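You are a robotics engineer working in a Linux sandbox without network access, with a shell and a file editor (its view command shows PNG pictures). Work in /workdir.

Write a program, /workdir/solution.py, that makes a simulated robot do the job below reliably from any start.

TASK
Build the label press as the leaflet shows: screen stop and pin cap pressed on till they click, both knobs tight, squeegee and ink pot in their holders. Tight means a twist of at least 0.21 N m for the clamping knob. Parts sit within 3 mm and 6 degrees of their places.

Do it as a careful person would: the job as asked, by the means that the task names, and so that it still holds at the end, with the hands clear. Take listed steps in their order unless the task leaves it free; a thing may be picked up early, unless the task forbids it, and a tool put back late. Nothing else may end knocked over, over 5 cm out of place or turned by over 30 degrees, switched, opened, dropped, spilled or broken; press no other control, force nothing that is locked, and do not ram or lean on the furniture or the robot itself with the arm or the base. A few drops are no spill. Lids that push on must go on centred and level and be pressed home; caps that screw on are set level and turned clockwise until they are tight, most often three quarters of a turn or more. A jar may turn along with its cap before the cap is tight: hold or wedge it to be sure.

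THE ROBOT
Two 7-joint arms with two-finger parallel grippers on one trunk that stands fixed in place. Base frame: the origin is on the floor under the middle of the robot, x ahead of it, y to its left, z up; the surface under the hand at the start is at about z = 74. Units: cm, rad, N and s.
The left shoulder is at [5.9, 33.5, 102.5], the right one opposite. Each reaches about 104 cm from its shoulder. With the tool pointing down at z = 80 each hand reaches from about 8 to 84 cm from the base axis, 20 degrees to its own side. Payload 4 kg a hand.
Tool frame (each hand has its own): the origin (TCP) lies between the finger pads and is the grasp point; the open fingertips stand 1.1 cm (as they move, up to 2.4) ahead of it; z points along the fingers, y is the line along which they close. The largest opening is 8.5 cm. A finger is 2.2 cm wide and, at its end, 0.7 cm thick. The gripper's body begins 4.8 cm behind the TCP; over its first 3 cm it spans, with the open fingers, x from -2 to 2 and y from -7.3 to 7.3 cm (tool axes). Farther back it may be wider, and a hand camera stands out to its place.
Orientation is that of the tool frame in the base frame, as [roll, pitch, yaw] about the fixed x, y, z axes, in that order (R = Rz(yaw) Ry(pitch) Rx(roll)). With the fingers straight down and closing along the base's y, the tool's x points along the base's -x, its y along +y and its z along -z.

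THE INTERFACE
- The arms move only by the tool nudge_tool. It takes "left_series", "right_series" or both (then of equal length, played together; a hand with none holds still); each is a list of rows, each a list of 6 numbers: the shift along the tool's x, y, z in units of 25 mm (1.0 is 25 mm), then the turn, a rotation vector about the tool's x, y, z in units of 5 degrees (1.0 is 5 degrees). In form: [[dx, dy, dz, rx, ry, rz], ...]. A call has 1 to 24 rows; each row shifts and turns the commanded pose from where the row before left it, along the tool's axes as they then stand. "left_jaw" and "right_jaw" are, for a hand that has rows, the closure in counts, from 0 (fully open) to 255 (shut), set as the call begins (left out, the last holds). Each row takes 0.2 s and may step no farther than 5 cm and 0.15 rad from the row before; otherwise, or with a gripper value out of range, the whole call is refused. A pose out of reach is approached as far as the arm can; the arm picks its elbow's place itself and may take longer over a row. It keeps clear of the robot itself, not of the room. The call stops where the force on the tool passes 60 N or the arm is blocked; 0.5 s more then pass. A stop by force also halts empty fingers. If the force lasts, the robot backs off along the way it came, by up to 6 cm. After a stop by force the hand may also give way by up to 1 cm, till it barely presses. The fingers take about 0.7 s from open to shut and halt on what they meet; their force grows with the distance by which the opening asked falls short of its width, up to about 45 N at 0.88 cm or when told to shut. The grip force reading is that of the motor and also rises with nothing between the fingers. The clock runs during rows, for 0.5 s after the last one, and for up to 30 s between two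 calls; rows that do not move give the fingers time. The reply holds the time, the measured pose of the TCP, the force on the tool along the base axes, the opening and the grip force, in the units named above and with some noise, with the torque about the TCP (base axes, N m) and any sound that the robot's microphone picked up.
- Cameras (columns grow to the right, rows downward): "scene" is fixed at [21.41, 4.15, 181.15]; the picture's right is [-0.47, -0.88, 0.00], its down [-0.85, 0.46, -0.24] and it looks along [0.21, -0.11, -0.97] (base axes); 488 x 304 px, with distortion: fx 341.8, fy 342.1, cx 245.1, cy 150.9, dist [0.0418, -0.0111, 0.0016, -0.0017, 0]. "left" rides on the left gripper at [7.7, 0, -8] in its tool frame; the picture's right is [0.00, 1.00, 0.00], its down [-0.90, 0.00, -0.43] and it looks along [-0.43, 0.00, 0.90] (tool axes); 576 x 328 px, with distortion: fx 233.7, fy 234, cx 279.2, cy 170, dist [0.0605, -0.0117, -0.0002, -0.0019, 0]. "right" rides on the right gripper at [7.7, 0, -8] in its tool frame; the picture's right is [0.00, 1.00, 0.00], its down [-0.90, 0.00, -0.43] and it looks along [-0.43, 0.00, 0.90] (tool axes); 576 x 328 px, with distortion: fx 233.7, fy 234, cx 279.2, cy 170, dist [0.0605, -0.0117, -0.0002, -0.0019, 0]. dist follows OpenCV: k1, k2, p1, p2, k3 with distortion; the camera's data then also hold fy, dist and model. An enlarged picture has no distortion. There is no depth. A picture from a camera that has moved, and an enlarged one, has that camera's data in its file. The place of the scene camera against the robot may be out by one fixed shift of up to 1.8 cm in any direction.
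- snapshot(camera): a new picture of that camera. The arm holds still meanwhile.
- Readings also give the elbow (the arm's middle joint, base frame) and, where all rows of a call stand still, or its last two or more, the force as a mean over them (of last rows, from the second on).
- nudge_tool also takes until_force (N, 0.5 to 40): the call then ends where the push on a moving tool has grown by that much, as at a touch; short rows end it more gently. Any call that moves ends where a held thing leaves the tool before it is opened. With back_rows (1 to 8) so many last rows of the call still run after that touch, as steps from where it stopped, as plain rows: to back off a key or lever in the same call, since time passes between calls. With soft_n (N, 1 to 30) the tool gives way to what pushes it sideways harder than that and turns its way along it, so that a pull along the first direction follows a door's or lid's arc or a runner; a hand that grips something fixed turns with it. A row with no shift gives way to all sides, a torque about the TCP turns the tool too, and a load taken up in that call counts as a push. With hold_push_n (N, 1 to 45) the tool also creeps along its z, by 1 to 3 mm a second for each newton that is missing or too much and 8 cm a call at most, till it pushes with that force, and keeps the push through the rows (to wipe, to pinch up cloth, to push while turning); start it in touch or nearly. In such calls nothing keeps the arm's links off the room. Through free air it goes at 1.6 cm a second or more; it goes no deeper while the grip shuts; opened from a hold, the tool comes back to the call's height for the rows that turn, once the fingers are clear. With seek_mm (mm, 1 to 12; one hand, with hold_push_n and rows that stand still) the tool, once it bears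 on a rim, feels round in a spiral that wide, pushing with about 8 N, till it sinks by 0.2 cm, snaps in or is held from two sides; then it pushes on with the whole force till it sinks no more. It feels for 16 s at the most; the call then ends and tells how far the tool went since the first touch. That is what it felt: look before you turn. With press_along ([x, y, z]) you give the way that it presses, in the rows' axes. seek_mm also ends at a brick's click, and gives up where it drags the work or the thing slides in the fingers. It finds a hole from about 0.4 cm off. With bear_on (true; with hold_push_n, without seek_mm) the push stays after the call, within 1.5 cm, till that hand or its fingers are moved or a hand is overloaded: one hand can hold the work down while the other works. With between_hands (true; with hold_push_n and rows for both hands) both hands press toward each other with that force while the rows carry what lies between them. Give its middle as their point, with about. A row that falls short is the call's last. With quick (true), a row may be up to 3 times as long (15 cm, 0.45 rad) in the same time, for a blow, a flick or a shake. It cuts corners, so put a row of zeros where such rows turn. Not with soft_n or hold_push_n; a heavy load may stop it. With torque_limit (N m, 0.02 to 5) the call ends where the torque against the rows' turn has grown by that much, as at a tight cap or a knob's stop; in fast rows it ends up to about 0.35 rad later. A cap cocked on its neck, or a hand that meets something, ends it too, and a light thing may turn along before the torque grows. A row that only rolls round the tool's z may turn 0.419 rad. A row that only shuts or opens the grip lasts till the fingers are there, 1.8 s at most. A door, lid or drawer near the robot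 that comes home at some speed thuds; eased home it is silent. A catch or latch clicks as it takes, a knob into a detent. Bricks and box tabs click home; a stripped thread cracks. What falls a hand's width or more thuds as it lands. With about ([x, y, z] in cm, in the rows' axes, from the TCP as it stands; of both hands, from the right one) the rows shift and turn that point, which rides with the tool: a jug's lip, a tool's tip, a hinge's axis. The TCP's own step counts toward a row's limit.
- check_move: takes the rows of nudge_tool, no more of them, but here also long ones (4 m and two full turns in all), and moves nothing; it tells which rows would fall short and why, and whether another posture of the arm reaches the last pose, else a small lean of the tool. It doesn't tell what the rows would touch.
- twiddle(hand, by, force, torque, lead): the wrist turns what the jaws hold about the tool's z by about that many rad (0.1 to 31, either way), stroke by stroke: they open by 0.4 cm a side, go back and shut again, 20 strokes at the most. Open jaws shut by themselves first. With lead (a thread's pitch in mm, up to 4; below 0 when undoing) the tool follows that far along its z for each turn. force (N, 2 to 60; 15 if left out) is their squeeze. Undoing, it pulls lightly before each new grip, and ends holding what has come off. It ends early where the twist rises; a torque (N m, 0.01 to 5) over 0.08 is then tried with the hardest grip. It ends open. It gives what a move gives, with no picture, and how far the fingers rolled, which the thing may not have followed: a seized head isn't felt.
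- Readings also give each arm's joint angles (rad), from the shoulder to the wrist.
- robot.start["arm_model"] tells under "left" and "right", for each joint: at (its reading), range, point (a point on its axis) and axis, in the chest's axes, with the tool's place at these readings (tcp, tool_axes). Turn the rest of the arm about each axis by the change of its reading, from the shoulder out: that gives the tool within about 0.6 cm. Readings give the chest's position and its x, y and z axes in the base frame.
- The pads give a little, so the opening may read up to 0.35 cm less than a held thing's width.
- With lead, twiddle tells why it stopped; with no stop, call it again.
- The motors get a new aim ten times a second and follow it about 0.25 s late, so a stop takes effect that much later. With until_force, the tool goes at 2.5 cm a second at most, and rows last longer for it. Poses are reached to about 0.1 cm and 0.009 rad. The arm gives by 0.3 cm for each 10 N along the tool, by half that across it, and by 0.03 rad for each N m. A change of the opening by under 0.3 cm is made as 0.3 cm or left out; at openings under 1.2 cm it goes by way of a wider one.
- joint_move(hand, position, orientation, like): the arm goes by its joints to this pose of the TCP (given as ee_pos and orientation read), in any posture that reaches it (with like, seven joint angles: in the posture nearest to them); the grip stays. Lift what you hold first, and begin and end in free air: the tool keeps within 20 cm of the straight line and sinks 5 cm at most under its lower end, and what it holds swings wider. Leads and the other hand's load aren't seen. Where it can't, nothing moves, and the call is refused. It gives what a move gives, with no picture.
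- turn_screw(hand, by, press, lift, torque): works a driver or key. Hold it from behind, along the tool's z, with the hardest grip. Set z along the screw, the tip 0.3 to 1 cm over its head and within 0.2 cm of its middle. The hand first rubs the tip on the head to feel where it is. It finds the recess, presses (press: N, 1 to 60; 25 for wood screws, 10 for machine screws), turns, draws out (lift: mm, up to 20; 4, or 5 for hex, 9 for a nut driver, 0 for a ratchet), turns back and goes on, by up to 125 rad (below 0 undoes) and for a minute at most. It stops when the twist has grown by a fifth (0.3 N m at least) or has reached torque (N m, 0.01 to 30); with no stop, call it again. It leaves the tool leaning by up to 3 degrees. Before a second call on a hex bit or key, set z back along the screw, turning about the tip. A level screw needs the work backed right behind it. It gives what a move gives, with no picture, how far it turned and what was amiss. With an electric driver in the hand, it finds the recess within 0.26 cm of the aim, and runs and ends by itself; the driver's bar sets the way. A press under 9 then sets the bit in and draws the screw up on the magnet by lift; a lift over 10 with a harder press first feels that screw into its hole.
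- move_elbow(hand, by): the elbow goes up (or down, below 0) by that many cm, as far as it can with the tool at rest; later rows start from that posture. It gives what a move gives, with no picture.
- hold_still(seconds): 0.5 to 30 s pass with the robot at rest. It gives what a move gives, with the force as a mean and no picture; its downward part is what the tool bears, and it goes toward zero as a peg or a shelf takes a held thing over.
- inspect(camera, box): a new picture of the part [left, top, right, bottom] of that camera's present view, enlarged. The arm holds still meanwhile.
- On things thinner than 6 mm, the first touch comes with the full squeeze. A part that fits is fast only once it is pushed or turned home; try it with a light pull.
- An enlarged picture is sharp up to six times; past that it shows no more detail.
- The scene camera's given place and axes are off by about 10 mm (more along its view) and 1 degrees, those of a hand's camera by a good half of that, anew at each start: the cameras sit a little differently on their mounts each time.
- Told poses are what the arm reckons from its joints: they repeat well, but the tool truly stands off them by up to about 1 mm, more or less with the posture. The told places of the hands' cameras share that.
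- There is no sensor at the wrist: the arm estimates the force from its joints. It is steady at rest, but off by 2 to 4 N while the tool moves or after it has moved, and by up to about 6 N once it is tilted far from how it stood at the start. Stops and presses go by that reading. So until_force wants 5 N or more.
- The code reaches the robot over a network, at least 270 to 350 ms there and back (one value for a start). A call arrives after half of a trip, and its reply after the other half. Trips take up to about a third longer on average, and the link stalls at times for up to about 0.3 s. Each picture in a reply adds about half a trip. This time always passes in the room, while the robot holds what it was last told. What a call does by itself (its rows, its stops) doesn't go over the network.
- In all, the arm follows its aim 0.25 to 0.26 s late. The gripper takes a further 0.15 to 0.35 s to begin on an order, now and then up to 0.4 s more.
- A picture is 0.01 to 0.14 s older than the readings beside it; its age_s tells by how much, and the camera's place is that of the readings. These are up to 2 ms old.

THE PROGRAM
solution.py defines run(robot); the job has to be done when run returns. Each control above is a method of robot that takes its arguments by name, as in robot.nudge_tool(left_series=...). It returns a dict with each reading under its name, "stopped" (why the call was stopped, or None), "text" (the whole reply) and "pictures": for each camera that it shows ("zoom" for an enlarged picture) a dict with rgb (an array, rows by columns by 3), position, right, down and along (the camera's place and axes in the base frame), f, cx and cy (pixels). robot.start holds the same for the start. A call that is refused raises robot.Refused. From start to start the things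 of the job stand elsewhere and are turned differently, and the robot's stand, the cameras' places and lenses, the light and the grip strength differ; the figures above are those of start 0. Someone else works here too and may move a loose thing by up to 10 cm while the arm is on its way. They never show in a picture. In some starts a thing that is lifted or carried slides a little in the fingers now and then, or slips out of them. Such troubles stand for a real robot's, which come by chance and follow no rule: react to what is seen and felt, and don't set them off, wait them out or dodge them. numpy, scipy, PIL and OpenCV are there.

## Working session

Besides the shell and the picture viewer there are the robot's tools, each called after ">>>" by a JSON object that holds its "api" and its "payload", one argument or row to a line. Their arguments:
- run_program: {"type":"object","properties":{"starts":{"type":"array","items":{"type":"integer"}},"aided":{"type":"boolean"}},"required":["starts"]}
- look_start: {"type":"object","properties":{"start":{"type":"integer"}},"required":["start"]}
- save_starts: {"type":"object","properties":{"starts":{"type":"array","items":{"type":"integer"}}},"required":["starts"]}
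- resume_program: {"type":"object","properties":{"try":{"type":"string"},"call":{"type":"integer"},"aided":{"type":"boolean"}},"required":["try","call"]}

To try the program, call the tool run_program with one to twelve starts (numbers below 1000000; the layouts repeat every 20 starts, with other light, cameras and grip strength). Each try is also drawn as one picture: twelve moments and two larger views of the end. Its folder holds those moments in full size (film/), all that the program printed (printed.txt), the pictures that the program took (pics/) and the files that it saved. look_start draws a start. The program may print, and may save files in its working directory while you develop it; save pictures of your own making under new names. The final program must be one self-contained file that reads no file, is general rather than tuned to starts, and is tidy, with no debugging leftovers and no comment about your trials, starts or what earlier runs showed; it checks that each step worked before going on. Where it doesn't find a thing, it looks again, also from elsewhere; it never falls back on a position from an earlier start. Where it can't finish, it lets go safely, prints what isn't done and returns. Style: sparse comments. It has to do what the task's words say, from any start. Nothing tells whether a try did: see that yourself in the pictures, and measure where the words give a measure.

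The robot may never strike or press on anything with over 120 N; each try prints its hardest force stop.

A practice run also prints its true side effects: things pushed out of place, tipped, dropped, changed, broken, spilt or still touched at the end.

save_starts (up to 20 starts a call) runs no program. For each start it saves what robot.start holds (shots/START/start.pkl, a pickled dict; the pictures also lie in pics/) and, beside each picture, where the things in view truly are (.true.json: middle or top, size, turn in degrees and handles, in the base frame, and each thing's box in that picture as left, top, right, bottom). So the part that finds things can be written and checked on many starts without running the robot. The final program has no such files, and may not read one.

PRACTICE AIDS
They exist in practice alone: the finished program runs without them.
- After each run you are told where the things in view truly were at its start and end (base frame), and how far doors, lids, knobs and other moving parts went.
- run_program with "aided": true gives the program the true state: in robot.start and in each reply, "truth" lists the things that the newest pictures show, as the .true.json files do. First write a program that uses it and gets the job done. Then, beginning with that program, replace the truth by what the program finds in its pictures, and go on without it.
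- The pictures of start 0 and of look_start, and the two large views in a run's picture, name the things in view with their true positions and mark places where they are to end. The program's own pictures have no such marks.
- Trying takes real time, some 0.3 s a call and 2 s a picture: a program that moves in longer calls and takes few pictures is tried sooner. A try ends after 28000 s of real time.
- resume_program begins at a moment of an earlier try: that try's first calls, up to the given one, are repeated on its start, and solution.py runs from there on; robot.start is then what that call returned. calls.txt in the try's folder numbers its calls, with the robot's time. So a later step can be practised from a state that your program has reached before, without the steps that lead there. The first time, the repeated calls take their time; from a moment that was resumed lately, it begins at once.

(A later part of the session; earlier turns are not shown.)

>>> {"api": "run_program", "payload": {
  "starts": [313,314,316,332,305,302,303,300,301,306,307,308],
  "aided": true
}}

```text
start 313: the program ran to its end; ended at 1577 s after 806 calls; force stops 0; side effects: none; picture: runs/028_start313/film.png
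truly, at the start (base frame, cm): press base middle [48.3, -19.9, 77.3], turned -92.0 degrees; platen post middle [37.9, 14.8, 76.0], turned 174.0 degrees; label platen middle [52.9, 4.3, 75.0], turned -77.0 degrees; hinge block middle [68.0, -17.4, 77.7], turned 24.0 degrees; hinge block middle [65.9, -33.5, 77.7], turned -83.0 degrees; press head middle [70.5, -57.6, 75.7], turned -45.0 degrees; hinge pin middle [61.4, 8.4, 76.4], turned 0.0 degrees; printing screen middle [43.3, -67.4, 74.7], turned 146.0 degrees; clamp bar middle [36.0, -3.3, 74.5], turned 176.0 degrees; squeegee middle [49.0, 27.6, 74.9], turned -87.0 degrees; white ink pot middle [36.2, 3.2, 76.0], turned -156.0 degrees; pin cap middle [58.4, -36.3, 75.0], turned 112.0 degrees; screen stop middle [44.5, 15.2, 74.9], turned -55.0 degrees; clamping knob middle [46.5, -38.1, 75.1], turned 73.0 degrees; clamping knob middle [49.5, -46.4, 75.1], turned -22.0 degrees; leaflet middle [82.8, -25.5, 87.3], turned -94.0 degrees
truly, at the end (base frame, cm): press base middle [48.3, -19.9, 77.3], turned -92.0 degrees; hinge block middle [59.0, -14.9, 78.4], turned -93.0 degrees; hinge block middle [58.6, -25.6, 78.4], turned -93.0 degrees; press head middle [56.8, -20.1, 80.9], turned -93.0 degrees; hinge pin middle [58.8, -19.9, 80.4], turned 177.0 degrees; printing screen middle [46.8, -19.8, 80.7], turned -92.0 degrees; clamp bar middle [53.7, -26.2, 78.4], turned 6.0 degrees; squeegee middle [43.7, -10.4, 77.9], turned 88.0 degrees; white ink pot middle [42.9, -28.7, 76.7], turned 86.0 degrees; pin cap middle [58.4, -27.6, 80.4], turned 177.0 degrees; screen stop middle [37.6, -19.5, 77.4], turned -59.0 degrees; clamping knob middle [55.2, -23.1, 82.6], turned 70.0 degrees; clamping knob middle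 [55.5, -17.1, 82.6], turned -76.0 degrees
the clamp bar slipped out of the fingers
The press is built.
# worst 6.78 platen post unseen; platen unseen; pin cap [-0.04 -0.12 -0.2 ] t0 y0; clamp bar [ 6.09 -1.37 -2.65] t43 y8; knob [-0.16  0.09 -0.15] t0 y0
# real 2576 s, waiting 2488 s; robot 1577 s

start 314: the program ran to its end; ended at 1584 s after 778 calls; force stops 0; side effects: none; picture: runs/028_start314/film.png
truly, at the start (base frame, cm): press base middle [39.6, -21.4, 77.3], turned 179.0 degrees; platen post middle [44.3, -2.9, 76.0], turned -75.0 degrees; label platen middle [33.4, 7.7, 75.0], turned 1.0 degrees; hinge block middle [40.6, 15.3, 77.7], turned -8.0 degrees; hinge block middle [54.0, -50.2, 77.7], turned 175.0 degrees; press head middle [55.0, -62.3, 75.7], turned 64.0 degrees; hinge pin middle [56.4, 8.4, 76.4], turned 0.0 degrees; printing screen middle [35.1, -56.2, 74.7], turned -67.0 degrees; clamp bar middle [61.2, 11.4, 74.5], turned 96.0 degrees; squeegee middle [49.7, 25.8, 74.9], turned -84.0 degrees; white ink pot middle [50.7, -3.7, 76.0], turned -164.0 degrees; pin cap middle [44.0, -41.8, 75.0], turned 63.0 degrees; screen stop middle [57.5, -12.3, 74.9], turned -133.0 degrees; clamping knob middle [34.0, -41.5, 75.1], turned -90.0 degrees; clamping knob middle [25.6, -40.9, 75.1], turned -144.0 degrees; leaflet middle [78.7, -12.5, 87.3], turned -85.0 degrees
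truly, at the end (base frame, cm): press base middle [39.6, -21.4, 77.3], turned 179.0 degrees; hinge block middle [33.9, -31.7, 78.4], turned -2.0 degrees; hinge block middle [44.6, -32.0, 78.4], turned 179.0 degrees; press head middle [39.2, -29.8, 80.9], turned 178.0 degrees; hinge pin middle [39.6, -31.8, 80.4], turned -92.0 degrees; printing screen middle [39.7, -19.8, 80.7], turned 178.0 degrees; clamp bar middle [39.4, -28.4, 80.9], turned 178.0 degrees; squeegee middle [49.0, -16.5, 77.9], turned 179.0 degrees; white ink pot middle [30.7, -16.2, 76.7], turned -88.0 degrees; pin cap middle [31.9, -31.6, 80.5], turned -92.0 degrees; screen stop middle [39.8, -10.7, 77.4], turned 63.0 degrees; clamping knob middle [36.3, -28.3, 82.6], turned -53.0 degrees; clamping knob middle [42.3, -28.5, 82.6], turned 89.0 degrees
the squeegee slipped out of the fingers
The press is built.
# worst 0.30 platen post unseen; platen unseen; press head [ 0.25 -0.15 -0.06] t0 y-1; hinge pin [ 0.14 -0.1  -0.2 ] t0 y0; pin cap [ 0.16 -0.16 -0.1 ] t0 y0
# real 2641 s, waiting 2578 s; robot 1583 s

start 316: the program ran to its end; ended at 1808 s after 927 calls; force stops 0; side effects: none; picture: runs/028_start316/film.png
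truly, at the start (base frame, cm): press base middle [42.5, -21.0, 77.3], turned -90.0 degrees; platen post middle [33.0, -4.5, 76.0], turned 89.0 degrees; label platen middle [32.2, 4.4, 75.0], turned 25.0 degrees; hinge block middle [50.3, 2.3, 77.7], turned 141.0 degrees; hinge block middle [57.9, -53.8, 77.7], turned -106.0 degrees; press head middle [32.1, -48.1, 75.7], turned -157.0 degrees; hinge pin middle [56.4, 8.4, 76.4], turned 0.0 degrees; printing screen middle [40.6, -60.9, 74.7], turned 87.0 degrees; clamp bar middle [63.7, -11.4, 74.5], turned -110.0 degrees; squeegee middle [40.3, 23.4, 74.9], turned -98.0 degrees; white ink pot middle [49.8, 17.8, 76.0], turned -5.0 degrees; pin cap middle [52.5, -38.3, 75.0], turned 102.0 degrees; screen stop middle [31.2, 25.4, 74.9], turned 72.0 degrees; clamping knob middle [26.3, -25.7, 75.1], turned -171.0 degrees; clamping knob middle [53.0, -45.8, 75.1], turned 72.0 degrees; leaflet middle [79.6, -17.9, 87.3], turned -94.0 degrees
truly, at the end (base frame, cm): press base middle [42.5, -21.1, 77.3], turned -90.0 degrees; hinge block middle [53.1, -15.9, 78.4], turned 90.0 degrees; hinge block middle [53.0, -26.7, 78.4], turned -90.0 degrees; press head middle [51.0, -21.4, 80.9], turned -90.0 degrees; hinge pin middle [53.0, -21.0, 80.5], turned 180.0 degrees; printing screen middle [40.9, -21.3, 80.7], turned -90.0 degrees; clamp bar middle [49.5, -21.3, 80.9], turned 90.0 degrees; squeegee middle [37.7, -11.8, 77.9], turned 90.0 degrees; white ink pot middle [37.5, -29.9, 76.7], turned 110.0 degrees; pin cap middle [52.9, -28.7, 80.5], turned 180.0 degrees; clamping knob middle [49.6, -24.4, 82.6], turned -103.0 degrees; clamping knob middle [49.6, -18.4, 82.6], turned 112.0 degrees
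the base is not where it was
the hinge pin is not in its place
the fingers missed the knob
The press is built.
# worst 0.24 screen stop unseen; platen post unseen; platen unseen; screen [ 0.22 -0.01 -0.09] t0 y0; knob [ 0.13  0.14 -0.15] t0 y0
# real 2944 s, waiting 2862 s; robot 1807 s

start 332: the program ran to its end; ended at 1672 s after 867 calls; force stops 0; side effects: none; picture: runs/028_start332/film.png
truly, at the start (base frame, cm): press base middle [44.6, -16.5, 77.3], turned -171.0 degrees; platen post middle [44.8, 11.7, 76.0], turned 64.0 degrees; label platen middle [49.1, 28.9, 75.0], turned 17.0 degrees; hinge block middle [52.1, 1.7, 77.7], turned 35.0 degrees; hinge block middle [30.2, -35.0, 77.7], turned 108.0 degrees; press head middle [54.1, -48.0, 75.7], turned 120.0 degrees; hinge pin middle [51.4, 13.4, 76.4], turned 0.0 degrees; printing screen middle [31.9, -60.8, 74.7], turned -159.0 degrees; clamp bar middle [23.3, 36.2, 74.5], turned 178.0 degrees; squeegee middle [33.8, 31.9, 74.9], turned -70.0 degrees; white ink pot middle [34.1, 21.8, 76.0], turned -58.0 degrees; pin cap middle [50.8, -35.0, 75.0], turned 75.0 degrees; screen stop middle [33.4, 38.8, 74.9], turned -172.0 degrees; clamping knob middle [56.6, -36.9, 75.1], turned 91.0 degrees; clamping knob middle [27.5, -21.0, 75.1], turned 80.0 degrees; leaflet middle [73.6, -6.9, 87.3], turned -89.0 degrees
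truly, at the end (base frame, cm): press base middle [41.9, -16.6, 77.3], turned -173.0 degrees; platen post middle [41.5, -13.5, 76.7], turned 97.0 degrees; hinge block middle [48.5, -26.4, 78.4], turned -173.0 degrees; hinge block middle [37.9, -27.7, 78.4], turned -173.0 degrees; press head middle [42.9, -25.1, 80.9], turned -172.0 degrees; hinge pin middle [43.7, -27.0, 80.4], turned -81.0 degrees; printing screen middle [41.6, -15.1, 80.7], turned -172.0 degrees; clamp bar middle [42.8, -23.6, 80.9], turned -172.0 degrees; squeegee middle [50.5, -10.4, 77.9], turned 7.0 degrees; white ink pot middle [32.3, -12.8, 76.7], turned -4.0 degrees; pin cap middle [36.0, -28.0, 80.4], turned -78.0 degrees; screen stop middle [40.5, -6.0, 77.4], turned 69.0 degrees; clamping knob middle [39.8, -24.1, 82.6], turned 97.0 degrees; clamping knob middle [45.7, -23.2, 82.6], turned -43.0 degrees
the fingers missed the clamp bar
the squeegee slipped out of the fingers
The press is built.
# worst 0.29 platen unseen; hinge pin [-0.2   0.04 -0.2 ] t0 y0; pin cap [-0.12  0.1  -0.2 ] t0 y0; knob [-0.1   0.19 -0.15] t0 y0
# real 2693 s, waiting 2616 s; robot 1671 s

start 305: the program ran to its end; ended at 1565 s after 852 calls; force stops 0; side effects: none; picture: runs/028_start305/film.png
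truly, at the start (base frame, cm): press base middle [34.3, -28.9, 77.3], turned -94.0 degrees; platen post middle [24.4, 13.1, 76.0], turned -6.0 degrees; label platen middle [23.7, 3.6, 75.0], turned 139.0 degrees; hinge block middle [55.8, -31.8, 77.7], turned 119.0 degrees; hinge block middle [30.6, -46.7, 77.7], turned -44.0 degrees; press head middle [55.3, -55.3, 75.7], turned 105.0 degrees; hinge pin middle [51.4, -1.6, 76.4], turned 0.0 degrees; printing screen middle [32.8, -73.5, 74.7], turned -149.0 degrees; clamp bar middle [24.9, -10.8, 74.5], turned -3.0 degrees; squeegee middle [38.9, 8.4, 74.9], turned -120.0 degrees; white ink pot middle [45.4, 22.4, 76.0], turned -56.0 degrees; pin cap middle [46.4, -44.2, 75.0], turned 90.0 degrees; screen stop middle [32.1, -1.0, 74.9], turned 109.0 degrees; clamping knob middle [37.3, -46.3, 75.1], turned -89.0 degrees; clamping knob middle [56.9, -72.2, 75.1], turned -166.0 degrees; leaflet middle [73.6, -35.7, 87.3], turned -82.0 degrees
truly, at the end (base frame, cm): press base middle [34.3, -28.9, 77.3], turned -94.0 degrees; platen post middle [31.1, -28.6, 76.7], turned 86.0 degrees; label platen middle [31.1, -28.6, 78.7], turned -94.0 degrees; hinge block middle [44.5, -34.9, 78.4], turned -94.0 degrees; hinge block middle [45.2, -24.2, 78.4], turned 86.0 degrees; press head middle [42.8, -29.4, 80.9], turned -94.0 degrees; hinge pin middle [44.8, -29.1, 80.4], turned 176.0 degrees; printing screen middle [32.8, -28.9, 80.7], turned -93.0 degrees; clamp bar middle [41.4, -29.3, 80.9], turned 87.0 degrees; squeegee middle [29.9, -19.3, 77.9], turned 86.0 degrees; white ink pot middle [28.8, -37.5, 76.7], turned 81.0 degrees; pin cap middle [44.3, -36.8, 80.5], turned 176.0 degrees; screen stop middle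 [23.7, -28.2, 77.4], turned 26.0 degrees; clamping knob middle [41.2, -32.3, 82.6], turned -37.0 degrees; clamping knob middle [41.6, -26.3, 82.6], turned 103.0 degrees
the screen slipped out of the fingers
the screen slipped out of the fingers
The press is built.
# worst 0.23 knob [-0.1   0.14 -0.15] t0 y0
# real 2563 s, waiting 2485 s; robot 1564 s

start 302: the program ran to its end; ended at 1677 s after 864 calls; force stops 0; side effects: none; picture: runs/028_start302/film.png
truly, at the start (base frame, cm): press base middle [48.6, -23.1, 77.3], turned 90.0 degrees; platen post middle [27.4, 11.5, 76.0], turned 112.0 degrees; label platen middle [44.8, 7.8, 75.0], turned 174.0 degrees; hinge block middle [32.7, 3.7, 77.7], turned 60.0 degrees; hinge block middle [29.2, -16.3, 77.7], turned 9.0 degrees; press head middle [67.7, -44.2, 75.7], turned 156.0 degrees; hinge pin middle [56.4, 8.4, 76.4], turned 0.0 degrees; printing screen middle [34.4, -46.4, 74.7], turned -2.0 degrees; clamp bar middle [47.4, -3.3, 74.5], turned 126.0 degrees; squeegee middle [35.9, 26.0, 74.9], turned -121.0 degrees; white ink pot middle [35.5, 9.9, 76.0], turned -174.0 degrees; pin cap middle [49.6, -39.5, 75.0], turned 76.0 degrees; screen stop middle [57.8, 33.0, 74.9], turned -18.0 degrees; clamping knob middle [44.8, -63.8, 75.1], turned 28.0 degrees; clamping knob middle [47.5, -48.8, 75.1], turned -25.0 degrees; leaflet middle [76.0, -15.3, 87.3], turned -94.0 degrees
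truly, at the end (base frame, cm): press base middle [48.6, -23.1, 77.3], turned 90.0 degrees; hinge block middle [38.2, -17.7, 78.4], turned 90.0 degrees; hinge block middle [38.2, -28.4, 78.4], turned 90.0 degrees; press head middle [40.1, -23.0, 80.9], turned 90.0 degrees; hinge pin middle [38.2, -23.4, 80.4], turned 0.0 degrees; printing screen middle [50.1, -23.0, 80.7], turned 90.0 degrees; clamp bar middle [41.5, -23.1, 80.9], turned -90.0 degrees; squeegee middle [53.6, -32.4, 77.9], turned 90.0 degrees; white ink pot middle [53.7, -14.1, 76.7], turned 171.0 degrees; pin cap middle [38.2, -15.7, 80.5], turned 0.0 degrees; clamping knob middle [41.6, -26.0, 82.6], turned -11.0 degrees; clamping knob middle [41.6, -20.0, 82.6], turned 140.0 degrees
the platen post slipped out of the fingers
the hinge block slipped out of the fingers
the ink pot slipped out of the fingers
The press is built.
# worst 0.23 screen stop unseen; platen post unseen; platen unseen; hinge pin [ 0.04 -0.1  -0.2 ] t0 y0
# real 2882 s, waiting 2798 s; robot 1676 s

start 303: the program ran to its end; ended at 1592 s after 778 calls; force stops 0; side effects: none; picture: runs/028_start303/film.png
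truly, at the start (base frame, cm): press base middle [55.4, -17.7, 77.3], turned 97.0 degrees; platen post middle [36.4, -8.2, 76.0], turned -157.0 degrees; label platen middle [47.5, 14.6, 75.0], turned 136.0 degrees; hinge block middle [64.4, 0.8, 77.7], turned 179.0 degrees; hinge block middle [52.2, -41.0, 77.7], turned 37.0 degrees; press head middle [63.8, -59.3, 75.7], turned -93.0 degrees; hinge pin middle [66.4, 13.3, 76.4], turned 0.0 degrees; printing screen middle [47.9, -57.8, 74.7], turned -13.0 degrees; clamp bar middle [43.1, 35.4, 74.5], turned -152.0 degrees; squeegee middle [58.0, 31.6, 74.9], turned -101.0 degrees; white ink pot middle [58.6, 20.3, 76.0], turned 66.0 degrees; pin cap middle [63.2, -35.4, 75.0], turned 111.0 degrees; screen stop middle [73.5, -4.2, 74.9], turned -84.0 degrees; clamping knob middle [40.8, -34.3, 75.1], turned 141.0 degrees; clamping knob middle [73.1, -36.7, 75.1], turned 177.0 degrees; leaflet middle [88.8, -13.0, 87.3], turned -98.0 degrees
truly, at the end (base frame, cm): press base middle [55.4, -17.7, 77.3], turned 97.0 degrees; hinge block middle [45.6, -24.2, 78.4], turned -84.0 degrees; hinge block middle [44.3, -13.6, 78.4], turned 97.0 degrees; press head middle [47.0, -18.6, 80.9], turned 97.0 degrees; hinge pin middle [45.1, -19.3, 80.4], turned -173.0 degrees; printing screen middle [57.0, -17.4, 80.7], turned 97.0 degrees; clamp bar middle [48.4, -18.5, 80.9], turned 98.0 degrees; squeegee middle [61.6, -26.3, 77.9], turned 97.0 degrees; white ink pot middle [59.4, -8.2, 76.7], turned 56.0 degrees; pin cap middle [44.1, -11.6, 80.4], turned -173.0 degrees; clamping knob middle [48.7, -21.5, 82.6], turned 10.0 degrees; clamping knob middle [48.1, -15.5, 82.6], turned 74.0 degrees
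the squeegee slipped out of the fingers
The press is built.
# worst 0.22 screen stop unseen; platen post unseen; platen unseen
# real 2669 s, waiting 2607 s; robot 1591 s

start 300: the program ran to its end; ended at 1464 s after 723 calls; force stops 0; side effects: none; picture: runs/028_start300/film.png
truly, at the start (base frame, cm): press base middle [50.4, -18.0, 77.3], turned -96.0 degrees; platen post middle [39.2, -1.1, 76.0], turned -30.0 degrees; label platen middle [45.2, 11.7, 75.0], turned -50.0 degrees; hinge block middle [69.6, -2.4, 77.7], turned 156.0 degrees; hinge block middle [59.1, -2.1, 77.7], turned 116.0 degrees; press head middle [65.3, -43.9, 75.7], turned 162.0 degrees; hinge pin middle [66.4, 13.3, 76.4], turned 0.0 degrees; printing screen middle [47.0, -48.9, 74.7], turned 84.0 degrees; clamp bar middle [44.3, 34.5, 74.5], turned 97.0 degrees; squeegee middle [48.7, 22.8, 74.9], turned -97.0 degrees; white ink pot middle [61.5, 31.0, 76.0], turned -6.0 degrees; pin cap middle [68.9, -23.2, 75.0], turned 97.0 degrees; screen stop middle [56.8, 9.4, 74.9], turned -2.0 degrees; clamping knob middle [40.8, -36.2, 75.1], turned -54.0 degrees; clamping knob middle [76.4, -33.0, 75.1], turned 169.0 degrees
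truly, at the end (base frame, cm): press base middle [50.4, -18.0, 77.3], turned -96.0 degrees; platen post middle [47.3, -17.7, 76.7], turned -96.0 degrees; label platen middle [47.3, -17.6, 78.7], turned 84.0 degrees; hinge block middle [60.3, -24.6, 78.4], turned -96.0 degrees; hinge block middle [61.5, -13.9, 78.4], turned 83.0 degrees; press head middle [58.9, -19.1, 80.9], turned -97.0 degrees; hinge pin middle [60.9, -18.9, 80.5], turned -7.0 degrees; printing screen middle [48.9, -17.7, 80.7], turned -97.0 degrees; clamp bar middle [57.5, -18.8, 80.9], turned 83.0 degrees; squeegee middle [46.5, -8.2, 77.9], turned 84.0 degrees; white ink pot middle [44.6, -26.3, 76.7], turned -13.0 degrees; pin cap middle [60.0, -26.5, 80.5], turned 175.0 degrees; screen stop middle [39.8, -16.9, 77.4], turned 145.0 degrees; clamping knob middle [57.1, -21.8, 82.6], turned -115.0 degrees; clamping knob middle [57.9, -15.9, 82.6], turned 34.0 degrees
The press is built.
# worst 0.27 platen post unseen; knob [ 0.    0.23 -0.15] t0 y0
# real 2375 s, waiting 2315 s; robot 1463 s

start 301: the program ran to its end; ended at 1702 s after 840 calls; force stops 0; side effects: none; picture: runs/028_start301/film.png
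truly, at the start (base frame, cm): press base middle [37.4, -19.7, 77.3], turned -90.0 degrees; platen post middle [37.9, 20.5, 76.0], turned -9.0 degrees; label platen middle [25.5, 2.2, 75.0], turned 143.0 degrees; hinge block middle [41.8, 13.7, 77.7], turned 127.0 degrees; hinge block middle [60.4, -18.7, 77.7], turned -155.0 degrees; press head middle [51.3, -41.2, 75.7], turned -82.0 degrees; hinge pin middle [51.4, 13.4, 76.4], turned 0.0 degrees; printing screen middle [34.3, -47.3, 74.7], turned -91.0 degrees; clamp bar middle [28.4, 20.2, 74.5], turned 17.0 degrees; squeegee middle [48.0, 27.2, 74.9], turned -77.0 degrees; white ink pot middle [31.7, 37.6, 76.0], turned -36.0 degrees; pin cap middle [33.7, -38.2, 75.0], turned 99.0 degrees; screen stop middle [64.7, 20.6, 74.9], turned -86.0 degrees; clamping knob middle [20.1, -12.7, 75.1], turned -20.0 degrees; clamping knob middle [20.9, -35.3, 75.1], turned 16.0 degrees; leaflet middle [74.4, -9.4, 87.3], turned -86.0 degrees
truly, at the end (base frame, cm): press base middle [37.4, -19.7, 77.3], turned -90.0 degrees; hinge block middle [47.8, -25.0, 78.4], turned -90.0 degrees; hinge block middle [47.8, -14.3, 78.4], turned 89.0 degrees; press head middle [45.9, -19.7, 80.9], turned -90.0 degrees; hinge pin middle [47.8, -19.3, 80.4], turned 180.0 degrees; printing screen middle [35.8, -19.7, 80.7], turned -90.0 degrees; clamp bar middle [44.5, -19.6, 80.9], turned -90.0 degrees; squeegee middle [32.4, -10.4, 77.9], turned 90.0 degrees; white ink pot middle [32.4, -28.5, 76.7], turned 8.0 degrees; pin cap middle [47.8, -27.0, 80.4], turned 180.0 degrees; screen stop middle [26.7, -19.7, 77.4], turned 29.0 degrees; clamping knob middle [44.4, -22.7, 82.6], turned -107.0 degrees; clamping knob middle [44.4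, -16.7, 82.6], turned 39.0 degrees
the platen is no longer where it lay
the press head does not go in
The press is built.
# worst 0.24 platen post unseen; platen unseen; hinge pin [-0.03 -0.1  -0.2 ] t0 y0; pin cap [-0.01 -0.13 -0.2 ] t0 y0; squeegee [-0.02  0.04 -0.1 ] t4 y0
# real 2865 s, waiting 2794 s; robot 1701 s

start 306: the program ran to its end; ended at 1484 s after 742 calls; force stops 0; side effects: none; picture: runs/028_start306/film.png
truly, at the start (base frame, cm): press base middle [37.5, -26.0, 77.3], turned -90.0 degrees; platen post middle [20.5, -20.1, 76.0], turned -93.0 degrees; label platen middle [26.5, -7.2, 75.0], turned -150.0 degrees; hinge block middle [49.7, -11.0, 77.7], turned 47.0 degrees; hinge block middle [57.4, -21.2, 77.7], turned 87.0 degrees; press head middle [53.6, -52.8, 75.7], turned -50.0 degrees; hinge pin middle [51.4, 3.4, 76.4], turned 0.0 degrees; printing screen middle [35.0, -54.8, 74.7], turned -89.0 degrees; clamp bar middle [61.9, -3.0, 74.5], turned -122.0 degrees; squeegee middle [25.2, 15.3, 74.9], turned -120.0 degrees; white ink pot middle [37.2, 1.3, 76.0], turned -155.0 degrees; pin cap middle [48.7, -43.9, 75.0], turned 67.0 degrees; screen stop middle [41.6, -8.4, 74.9], turned 120.0 degrees; clamping knob middle [29.4, -43.7, 75.1], turned -73.0 degrees; clamping knob middle [40.2, -66.5, 75.1], turned 141.0 degrees; leaflet middle [73.9, -32.7, 87.3], turned -95.0 degrees
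truly, at the end (base frame, cm): press base middle [37.5, -26.0, 77.3], turned -90.0 degrees; platen post middle [34.3, -26.0, 76.7], turned 0.0 degrees; hinge block middle [48.0, -31.4, 78.4], turned 90.0 degrees; hinge block middle [48.0, -20.6, 78.4], turned 90.0 degrees; press head middle [46.1, -26.0, 80.9], turned -90.0 degrees; hinge pin middle [48.0, -25.6, 80.4], turned 0.0 degrees; printing screen middle [36.0, -26.0, 80.7], turned -90.0 degrees; clamp bar middle [44.7, -25.9, 80.9], turned 91.0 degrees; squeegee middle [32.6, -16.7, 77.9], turned 90.0 degrees; white ink pot middle [32.5, -35.0, 76.7], turned -164.0 degrees; pin cap middle [48.0, -33.3, 80.4], turned 18.0 degrees; screen stop middle [26.8, -26.0, 77.4], turned -15.0 degrees; clamping knob middle [44.7, -23.0, 82.6], turned 116.0 degrees; clamping knob middle [44.6, -29.0, 82.6], turned 35.0 degrees
The press is built.
# worst 0.28 platen unseen; hinge pin [-0.11 -0.   -0.2 ] t0 y0; pin cap [-0.09  0.03 -0.2 ] t0 y0; clamp bar [-0.13  0.2  -0.15] t0 y1; knob [-0.12  0.19 -0.15] t0 y0; knob [-0.12  0.11 -0.15] t0 y0
# real 2587 s, waiting 2527 s; robot 1484 s

start 307: the program ran to its end; ended at 1396 s after 689 calls; force stops 0; side effects: none; picture: runs/028_start307/film.png
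truly, at the start (base frame, cm): press base middle [42.3, -18.0, 77.3], turned -97.0 degrees; platen post middle [33.6, -0.9, 76.0], turned -16.0 degrees; label platen middle [32.0, 8.7, 75.0], turned 150.0 degrees; hinge block middle [45.1, 20.3, 77.7], turned 134.0 degrees; hinge block middle [68.2, -47.4, 77.7], turned -60.0 degrees; press head middle [58.8, -40.2, 75.7], turned 17.0 degrees; hinge pin middle [56.4, 13.4, 76.4], turned 0.0 degrees; printing screen middle [41.7, -58.4, 74.7], turned 122.0 degrees; clamp bar middle [29.2, 31.3, 74.5], turned 50.0 degrees; squeegee middle [41.4, 33.5, 74.9], turned -83.0 degrees; white ink pot middle [33.2, 20.3, 76.0], turned 10.0 degrees; pin cap middle [49.3, -38.5, 75.0], turned 121.0 degrees; screen stop middle [47.2, 5.5, 74.9], turned 93.0 degrees; clamping knob middle [33.0, -44.6, 75.1], turned 172.0 degrees; clamping knob middle [38.3, -36.2, 75.1], turned -17.0 degrees; leaflet middle [79.1, -14.2, 87.3], turned -93.0 degrees
truly, at the end (base frame, cm): press base middle [42.3, -18.0, 77.3], turned -97.0 degrees; hinge block middle [53.3, -13.9, 78.4], turned -97.0 degrees; hinge block middle [52.1, -24.6, 78.4], turned -97.0 degrees; press head middle [50.7, -19.1, 80.9], turned -97.0 degrees; hinge pin middle [52.7, -18.9, 80.4], turned -8.0 degrees; printing screen middle [40.8, -17.9, 80.7], turned -97.0 degrees; clamp bar middle [49.3, -19.0, 80.9], turned 83.0 degrees; squeegee middle [38.5, -8.2, 77.9], turned 83.0 degrees; white ink pot middle [36.3, -26.2, 76.7], turned 16.0 degrees; pin cap middle [51.8, -26.6, 80.5], turned -8.0 degrees; clamping knob middle [49.7, -16.0, 82.6], turned 88.0 degrees; clamping knob middle [48.9, -21.9, 82.6], turned -46.0 degrees
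The press is built.
# worst 0.26 screen stop unseen; platen post unseen; platen unseen; clamp bar [ 0.2   0.07 -0.15] t0 y0
# real 2469 s, waiting 2411 s; robot 1395 s

start 308: the program ran to its end; ended at 1469 s after 712 calls; force stops 0; side effects: none; picture: runs/028_start308/film.png
truly, at the start (base frame, cm): press base middle [36.2, -22.5, 77.3], turned -87.0 degrees; platen post middle [42.4, -2.6, 76.0], turned 97.0 degrees; label platen middle [31.0, 5.1, 75.0], turned 129.0 degrees; hinge block middle [67.9, -1.4, 77.7], turned 133.0 degrees; hinge block middle [23.9, -41.5, 77.7], turned -175.0 degrees; press head middle [52.9, -47.4, 75.7], turned 69.0 degrees; hinge pin middle [51.4, 8.4, 76.4], turned 0.0 degrees; printing screen middle [33.1, -66.6, 74.7], turned -41.0 degrees; clamp bar middle [22.4, 31.2, 74.5], turned 92.0 degrees; squeegee middle [39.2, 20.8, 74.9], turned -111.0 degrees; white ink pot middle [29.5, 16.7, 76.0], turned 76.0 degrees; pin cap middle [43.5, -43.1, 75.0], turned 114.0 degrees; screen stop middle [55.5, -10.5, 74.9], turned 69.0 degrees; clamping knob middle [54.0, -20.1, 75.1], turned 153.0 degrees; clamping knob middle [52.2, -38.6, 75.1], turned -27.0 degrees; leaflet middle [70.1, -31.8, 87.3], turned -89.0 degrees
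truly, at the end (base frame, cm): press base middle [36.2, -22.5, 77.3], turned -87.0 degrees; platen post middle [33.0, -22.7, 76.7], turned -87.0 degrees; hinge block middle [47.0, -27.3, 78.4], turned 93.0 degrees; hinge block middle [46.3, -16.5, 78.4], turned 93.0 degrees; press head middle [44.7, -22.1, 80.9], turned -86.0 degrees; hinge pin middle [46.6, -21.5, 80.4], turned 4.0 degrees; printing screen middle [34.6, -22.7, 80.7], turned -86.0 degrees; clamp bar middle [43.2, -22.3, 80.9], turned -86.0 degrees; squeegee middle [30.7, -13.5, 77.9], turned 93.0 degrees; white ink pot middle [31.7, -31.8, 76.7], turned -86.0 degrees; pin cap middle [47.1, -29.3, 80.4], turned 4.0 degrees; screen stop middle [25.5, -23.1, 77.4], turned 32.0 degrees; clamping knob middle [43.4, -25.2, 82.6], turned 45.0 degrees; clamping knob middle [43.0, -19.2, 82.6], turned -175.0 degrees
The press is built.
# worst 0.25 platen unseen; hinge pin [-0.08 -0.06 -0.2 ] t0 y0; clamp bar [ 0.19  0.   -0.15] t0 y1
# real 2498 s, waiting 2442 s; robot 1468 s
```

```bash
cd /workdir && n=$(grep -n "plan clamp bar" runs/028_start313/trace.txt | head -1 | cut -d: -f1); sed -n "$n,\$p" runs/028_start313/trace.txt | grep -v "snap \(left\|right\)\|check " | cut -c1-200 | head -150
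```

```text
plan clamp bar False [12 12] [0 4] [ inf 0.18]
 # 496 759.7 nudge r23 [36.1, -3.3, 83.89] F[-0.4, -1.4, -0.5] w8.53 {'right_jaw': 0} 
 # 498 insp right [138, 78, 404, 229]
relook clamp bar [ 0.14 0.11 0. -0. -0. 0. ] 0.88 0.94
 # 499 762.8 nudge r4 [36.02, -3.16, 79.05] F[1.2, -2.3, 0.5] w4.15 {'right_jaw': 131} 
 # 500 764.4 nudge r1 [36.06, -3.16, 76.87] F[0.8, -1.7, 0.0] w4.15 {'until_force': 9} 
 # 501 766.5 nudge r1 [36.07, -3.16, 76.91] F[0.7, -2.0, 0.1] w2.21 {'right_jaw': 255} 
 # 502 767.9 nudge r3 [36.07, -3.14, 78.92] F[1.5, -1.9, -3.0] w2.21 
 # 503 769.4 nudge r3 [36.1, -3.14, 83.98] F[0.3, -2.2, -0.2] w2.07 
 # 504 insp right [110, 110, 422, 288]
regard clamp bar (([-0. , 0.01, 0. , 0. , 0.01, 0. ]), 0.11, -0.02) (([ 1.05, 0.01, 0.6 , -0. , 0.25, 0. ]), 0.21, -0.08)
 # 506 771.2 nudge r12 [36.06, -3.15, 84.41] F[0.5, -1.6, 0.1] w0.0 stopped in row 1 (right hand): the held thing left the tool; the commanded pose is now the measured one
PRINT the clamp bar slipped out of the fingers
CHECKPOINT 506
hint [36.2 -3.1 82. ]
 # 509 778.0 nudge r23 [32.51, -3.13, 97.35] F[1.9, -3.8, -1.7] w8.53 {'right_jaw': 0} 
 # 511 insp right [177, 113, 352, 213]
found clamp bar [36.5 -1.59 75.02] 17 [-0.03 1. -0.01] 1.57
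 truth [36.5, -1.7, 75.1] -163.0 90 err [ 0. 0.11 -0.08]
 # 514 782.2 nudge r6 [35.68, -2.42, 89.59] F[0.6, -0.5, 1.4] w8.53 {'right_jaw': 0} 
 # 515 insp right [129, 86, 418, 250]
 # 518 786.3 nudge r10 [40.8, -10.45, 85.85] F[1.4, -0.3, 1.1] w8.53 {'right_jaw': 0} 
 # 519 789.0 move_ r0 [40.72, -10.41, 85.78] F[1.7, 0.8, 1.4] w8.53 {'by': 15.14} 
 # 520 insp right [127, 79, 412, 241]
 # 523 793.8 nudge r13 [29.13, -1.07, 87.7] F[1.0, -4.5, 0.1] w8.53 {'right_jaw': 0} 
 # 524 insp right [147, 80, 408, 229]
 # 526 799.6 nudge r13 [34.11, -60.09, 106.04] F[1.3, -0.8, -0.3] w8.53 
 # 528 805.3 joint l0 [34.14, 1.04, 100.95] F[1.8, -0.2, 0.0] w0.0 
 # 530 807.0 nudge l3 [34.05, 1.04, 89.13] F[0.1, -3.0, 0.2] w8.53 {'left_jaw': 0} 
 # 531 insp left [134, 82, 428, 250]
hunt clamp bar [36.57 -1.56 75.14] [0. 1. 0.01] 0.66 0.79
found clamp bar [36.57 -1.56 75.14] -163 [0. 1. 0.01] 0.0
 truth [36.5, -1.7, 75.1] -163.0 90 err [0.07 0.14 0.04]
plan clamp bar False [84 60] [0 4] [inf inf]
plan clamp bar True [240 200] [0 4] [inf inf]
relay 8.48 [38.1 19.5 78.4] [1. 0. 0.]
 # 535 828.0 nudge l10 [35.15, -1.96, 83.64] F[1.2, 1.5, 1.1] w8.53 {'left_jaw': 0} 
 # 537 insp left [140, 147, 429, 311]
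relook clamp bar [-0.05 -0.03 -0.01 -0.01 0.03 0. ] 0.86 0.96
 # 538 830.9 nudge l3 [35.01, -2.0, 80.32] F[0.1, 4.0, 1.0] w2.04 {'left_jaw': 193} 
 # 539 833.2 nudge l1 [35.08, -2.01, 76.64] F[0.0, 1.9, 0.5] w2.04 {'until_force': 9} 
 # 540 834.6 nudge l1 [35.07, -2.02, 76.66] F[0.0, 1.8, 0.9] w1.09 {'left_jaw': 255} 
 # 541 836.0 nudge l3 [35.06, -2.02, 78.73] F[-0.6, 0.2, 1.3] w1.09 
 # 542 837.4 nudge l3 [35.05, -2.02, 83.81] F[1.3, 1.7, -1.7] w1.09 
 # 543 insp left [98, 111, 471, 324]
regard clamp bar (([-0.03, -0.04, -0.03, -0. , 0. , -0. ]), 0.81, 1.07) (([ 0.02, -0.04, -0.08, -0. , -0.01, -0. ]), 0.85, 1.11)
 # 545 842.4 nudge l16 [39.37, 18.73, 82.74] F[1.1, 3.4, 0.5] w1.09 
 # 547 insp left [96, 111, 471, 325]
regard clamp bar (([ 0. , -0.02, -0.01, -0. , 0. , 0. ]), 0.57, 0.74) (([ 0. , -0.02, -0.01, -0. , 0. , 0. ]), 0.57, 0.74)
 # 548 844.3 nudge l1 [39.45, 18.7, 80.82] F[0.6, 3.0, 0.4] w1.09 
 # 549 846.2 nudge l5 [39.41, 18.69, 80.12] F[0.9, 2.9, 3.5] w1.09 {'until_force': 6} stopped in row 5 (left hand): TOUCH
 # 550 847.6 nudge l1 [39.42, 18.69, 80.12] F[1.1, 2.9, 3.0] w2.28 {'left_jaw': 188} 
 # 551 849.1 nudge l3 [39.46, 18.67, 82.15] F[0.9, 2.0, -0.4] w2.28 
 # 552 850.5 nudge l3 [39.56, 18.67, 87.15] F[0.1, 3.4, -0.5] w2.28 
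plan clamp bar False [208 208] [0 4] [inf inf]
plan clamp bar True [552 568] [0 4] [inf inf]
relay 4.56 [47. 12. 73.9] [0. 0. 1.]
 # 556 858.2 nudge l13 [38.3, 21.26, 86.66] F[1.6, 0.0, -0.8] w8.53 {'left_jaw': 0} 
 # 558 insp left [111, 0, 455, 196]
relook clamp bar [ 0.13 -0.61 0.02 0.02 -0.01 0.01] 0.56 0.8
 # 559 860.4 nudge l3 [38.33, 20.58, 86.87] F[0.2, 0.8, -2.3] w4.62 {'left_jaw': 117} 
 # 560 864.1 nudge l2 [38.4, 20.62, 79.64] F[0.4, -1.4, -0.8] w4.62 {'until_force': 9} 
 # 561 866.2 nudge l1 [38.39, 20.62, 79.67] F[0.5, -1.6, -0.7] w2.21 {'left_jaw': 255} 
 # 562 867.5 nudge l2 [38.39, 20.63, 81.72] F[-0.5, 0.7, -3.6] w2.21 
 # 563 868.9 nudge l3 [38.35, 20.62, 86.71] F[1.1, 0.3, -3.3] w2.21 
 # 564 insp left [109, 108, 459, 307]
regard clamp bar (([ 0.03, 0.01, 0. , 0. , 0. , -0. ]), 0.16, 0.24) (([ 0.77, 0.01, 0.31, 0. , -0.05, -0. ]), 0.2, 0.22)
 # 566 874.4 nudge l17 [45.69, 11.67, 79.66] F[-0.3, 4.2, 0.9] w2.21 
 # 568 insp left [109, 108, 459, 307]
regard clamp bar (([ 0., -0., -0., 0., -0., -0.]), 0.2, 0.26) (([ 0.61, -0.01, 0.3 , 0. , 0.04, -0. ]), 0.18, 0.22)
 # 569 876.5 nudge l2 [45.59, 11.62, 77.69] F[0.7, 2.7, 0.8] w2.21 
 # 570 878.3 nudge l5 [45.77, 11.56, 76.65] F[0.4, 3.2, 5.5] w2.21 {'until_force': 6} 
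 # 571 879.8 nudge l1 [45.77, 11.58, 76.59] F[1.9, 0.9, 5.6] w3.4 {'left_jaw': 154} 
 # 572 881.0 nudge l2 [45.71, 11.65, 78.45] F[1.1, 2.3, 0.2] w3.4 
 # 573 882.3 nudge l2 [45.68, 11.68, 83.36] F[2.4, 1.9, -0.4] w3.4 
plan clamp bar False [16 16] [0 4] [ inf 0.48]
 # 575 886.4 nudge l13 [34.06, 60.0, 106.04] F[0.1, 1.2, 0.4] w3.4 
 # 578 903.3 joint r0 [47.09, 11.93, 101.0] F[1.1, -1.7, -0.8] w8.53 
 # 580 905.4 nudge r5 [47.09, 11.88, 83.89] F[0.7, -1.2, 0.9] w8.53 {'right_jaw': 0} 
 # 582 insp right [139, 80, 404, 231]
relook clamp bar [ 0.98 0.33 0. 0. -0. 0. ] 0.46 0.61
 # 583 907.9 nudge r4 [48.07, 12.27, 79.03] F[2.3, 0.2, 0.2] w4.62 {'right_jaw': 117} 
 # 584 909.6 nudge r1 [48.12, 12.21, 76.8] F[-0.1, -0.7, 0.3] w4.62 {'until_force': 9} 
 # 585 911.7 nudge r1 [48.13, 12.2, 76.87] F[0.2, -0.4, 0.8] w2.21 {'right_jaw': 255} 
 # 586 913.2 nudge r3 [48.18, 12.23, 78.87] F[0.9, -1.8, -0.6] w2.21 
 # 587 914.7 nudge r3 [48.16, 12.24, 83.87] F[2.1, -0.5, -1.0] w2.21 
 # 588 insp right [110, 110, 422, 288]
regard clamp bar (([ 0.02, 0.06, 0.01, -0. , 0. , 0. ]), 0.38, 0.55) (([ 0.89, -0. , 0.95, 0. , 0.08, 0.01]), 0.44, 0.56)
 # 590 919.6 nudge r15 [55.42, -20.18, 87.49] F[0.9, -1.2, -0.4] w2.21 
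 # 593 insp right [104, 96, 435, 285]
register [-0.033 0.042 0.038 0. -0.001 0.001] 0.73 156
head [ 0.016 -0.049 0.002 0. 0.001 0. ] 0.73 112
regard clamp bar (([-0.01, 0.01, -0. , -0. , 0. , -0. ]), 0.39, 0.59) (([ 1.2 , -0.01, 0.44, 0. , 0.1 , 0. ]), 0.39, 0.52)
line up [-0.21 -0.023 -1.171 -0.001 -0.002 -0.01 ]
 # 594 922.5 nudge r2 [55.23, -20.18, 86.26] F[2.7, -0.9, -1.4] w2.21 
 # 596 insp right [103, 98, 432, 286]
register [-0.001 0.003 -0.025 0. -0.001 -0. ] 0.63 170
head [ 0.078 0.001 -0.001 0. 0. -0.001] 0.53 163
regard clamp bar (([-0., -0., -0., 0., 0., 0.]), 0.37, 0.57) (([ 1.15, -0. , 0.16, -0. , 0.15, 0. ]), 0.35, 0.48)
line up [ 0.033 -0.053 0.045 0.003 -0.004 -0.004]
 # 597 925.1 nudge r1 [55.29, -20.27, 86.33] F[1.9, -1.4, -0.6] w2.21 
 # 598 927.8 nudge r11 [55.29, -20.18, 85.05] F[1.1, -0.6, -0.3] w2.21 {'until_force': 9} stopped in row 9 (right hand): TOUCH
short 1.64
 # 599 945.2 nudge r3 [55.26, -20.3, 83.89] F[1.4, -2.6, 7.6] w2.21 {'hold_push_n': 12, 'press_along': [0.01, 0.0, 1.0], 'seek_mm': 3} the right tool went since the first touch: [-0.08, -0.06, -0.98]
short 0.48
 # 600 947.0 nudge r1 [55.24, -20.31, 83.9] F[0.9, -2.2, -0.1] w3.13 {'right_jaw': 163} 
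 # 601 948.5 nudge r3 [55.04, -20.32, 85.43] F[-0.1, -0.8, -0.9] w3.13 
 # 602 949.8 nudge r2 [55.02, -20.38, 90.48] F[1.7, -1.4, 0.9] w3.13 
 # 603 951.8 nudge r1 [55.04, -20.38, 90.43] F[1.6, -1.4, 1.2] w8.53 {'right_jaw': 0} 
 # 605 insp right [148, 85, 391, 224]
register [ 0.007 0.009 -0.001 0.001 0. -0.001] 0.79 345
head [ 0.193 0.024 0.001 0. -0. 0.014] 0.53 327
examine clamp bar [ 0.034 -0.03 0.048 0.002 -0.003 -0.028] 0.27 349 0.79 18.9
CHECKPOINT 605
plan knob False [15 48] [0 6] [inf 0.]
 # 609 960.0 nudge r24 [49.92, -44.49, 84.88] F[0.7, -0.4, 0.1] w8.53 {'right_jaw': 0} 
 # 610 961.2 nudge r2 [49.53, -46.49, 84.41] F[1.4, -2.4, 0.8] w8.53 {'right_jaw': 0} 
 # 612 insp right [196, 119, 346, 204]
relook knob [ 0.12 -0.02 0. -0. -0. -0. ] 0.68 0.8
 # 613 963.6 nudge r3 [49.57, -46.33, 80.24] F[0.8, -1.6, 0.2] w5.44 {'right_jaw': 93} 
 # 614 965.5 nudge r1 [49.52, -46.35, 77.46] F[1.0, -0.7, 0.1] w5.44 {'until_force': 9} 
 # 615 967.6 nudge r1 [49.52, -46.35, 77.46] F[1.0, -0.8, 0.3] w2.86 {'right_jaw': 255} 
 # 616 969.0 nudge r3 [49.51, -46.32, 79.46] F[2.1, 0.5, -1.8] w2.86 
 # 617 970.5 nudge r3 [49.45, -46.33, 84.53] F[1.1, -1.8, -0.2] w2.86 
 # 618 insp right [190, 166, 347, 255]
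regard knob (([-0.08, 0.06, -0.02, -0. , 0. , 0. ]), 0.72, 0.92) (([-0.28, 0.03, 0.25, -0. , 0.01, 0. ]), 0.53, 0.73)
 # 620 973.9 nudge r8 [55.36, -17.19, 88.12] F[-0.4, -1.3, 0.1] w2.86 
 # 623 insp right [176, 145, 366, 253]
register [ 0.018 -0.018 0.03 0.002 -0.001 -0.001] 0.65 371
head [ 0.113 0.064 -0.013 -0.002 -0. 0.014] 0.54 185
regard knob (([ 0. , 0. , -0.01, -0. , -0. , 0. ]), 0.72, 0.96) (([-0.27, -0.01, 0.37, 0. , -0.02, 0. ]), 0.63, 0.84)
line up [ 0.053 0.058 -1.276 0.007 -0.002 -0. ]
 # 624 976.8 nudge r2 [55.34, -17.22, 86.82] F[0.5, -2.5, 0.2] w2.86 
 # 626 insp right [174, 148, 365, 256]
register [ 0.007 -0.003 -0.001 0. 0.002 0. ] 0.7 341
head [ 0.072 0.039 -0.005 -0.001 0. 0.014] 0.55 121
regard knob (([ 0.01, 0. , -0.01, -0. , -0. , 0. ]), 0.75, 0.99) (([-0.26, -0.01, 0.37, 0. , -0.02, 0. ]), 0.66, 0.87)
line up [ 0.031 0.065 0.037 0.008 0.001 -0. ]
 # 627 979.1 nudge r1 [55.36, -17.23, 86.83] F[0.4, -1.9, 1.0] w2.86 
 # 628 981.2 nudge r6 [55.44, -17.13, 86.19] F[0.1, -2.0, 1.1] w2.86 {'until_force': 6} stopped in row 6 (right hand): TOUCH
short 1.13
 # 629 998.6 nudge r3 [55.59, -16.84, 85.52] F[1.3, -0.8, -0.9] w2.86 {'hold_push_n': 9, 'press_along': [-0.0, 0.0, 1.0], 'seek_mm': 3} the right tool went since the first touch: [0.25, 0.37, -0.43] |
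short 0.46
 # 630 1021.1 twidd r0 [55.58, -16.94, 85.48] F[0.8, -1.9, 0.4] w4.25 {'by': 6, 'torque': 0.35, 'lead': 0.8} fingers rolled: 6.004 | strokes: 3
 # 631 1022.5 nudge r1 [55.58, -16.94, 85.48] F[0.7, -1.9, 0.4] w3.71 {'right_jaw': 144} 
 # 632 1023.7 nudge r2 [55.54, -16.96, 87.41] F[1.6, -2.0, -1.0] w3.71 
 # 633 1025.0 nudge r2 [55.54, -16.9, 92.42] F[0.3, -1.6, 0.1] w3.71 
 # 634 1026.6 nudge r1 [55.55, -16.95, 92.4] F[0.1, -1.4, 0.3] w8.53 {'right_jaw': 0} 
 # 636 insp right [209, 117, 337, 190]
register [-0.017 0.04 0.02 -0.004 -0. 0.001] 0.66 208
```

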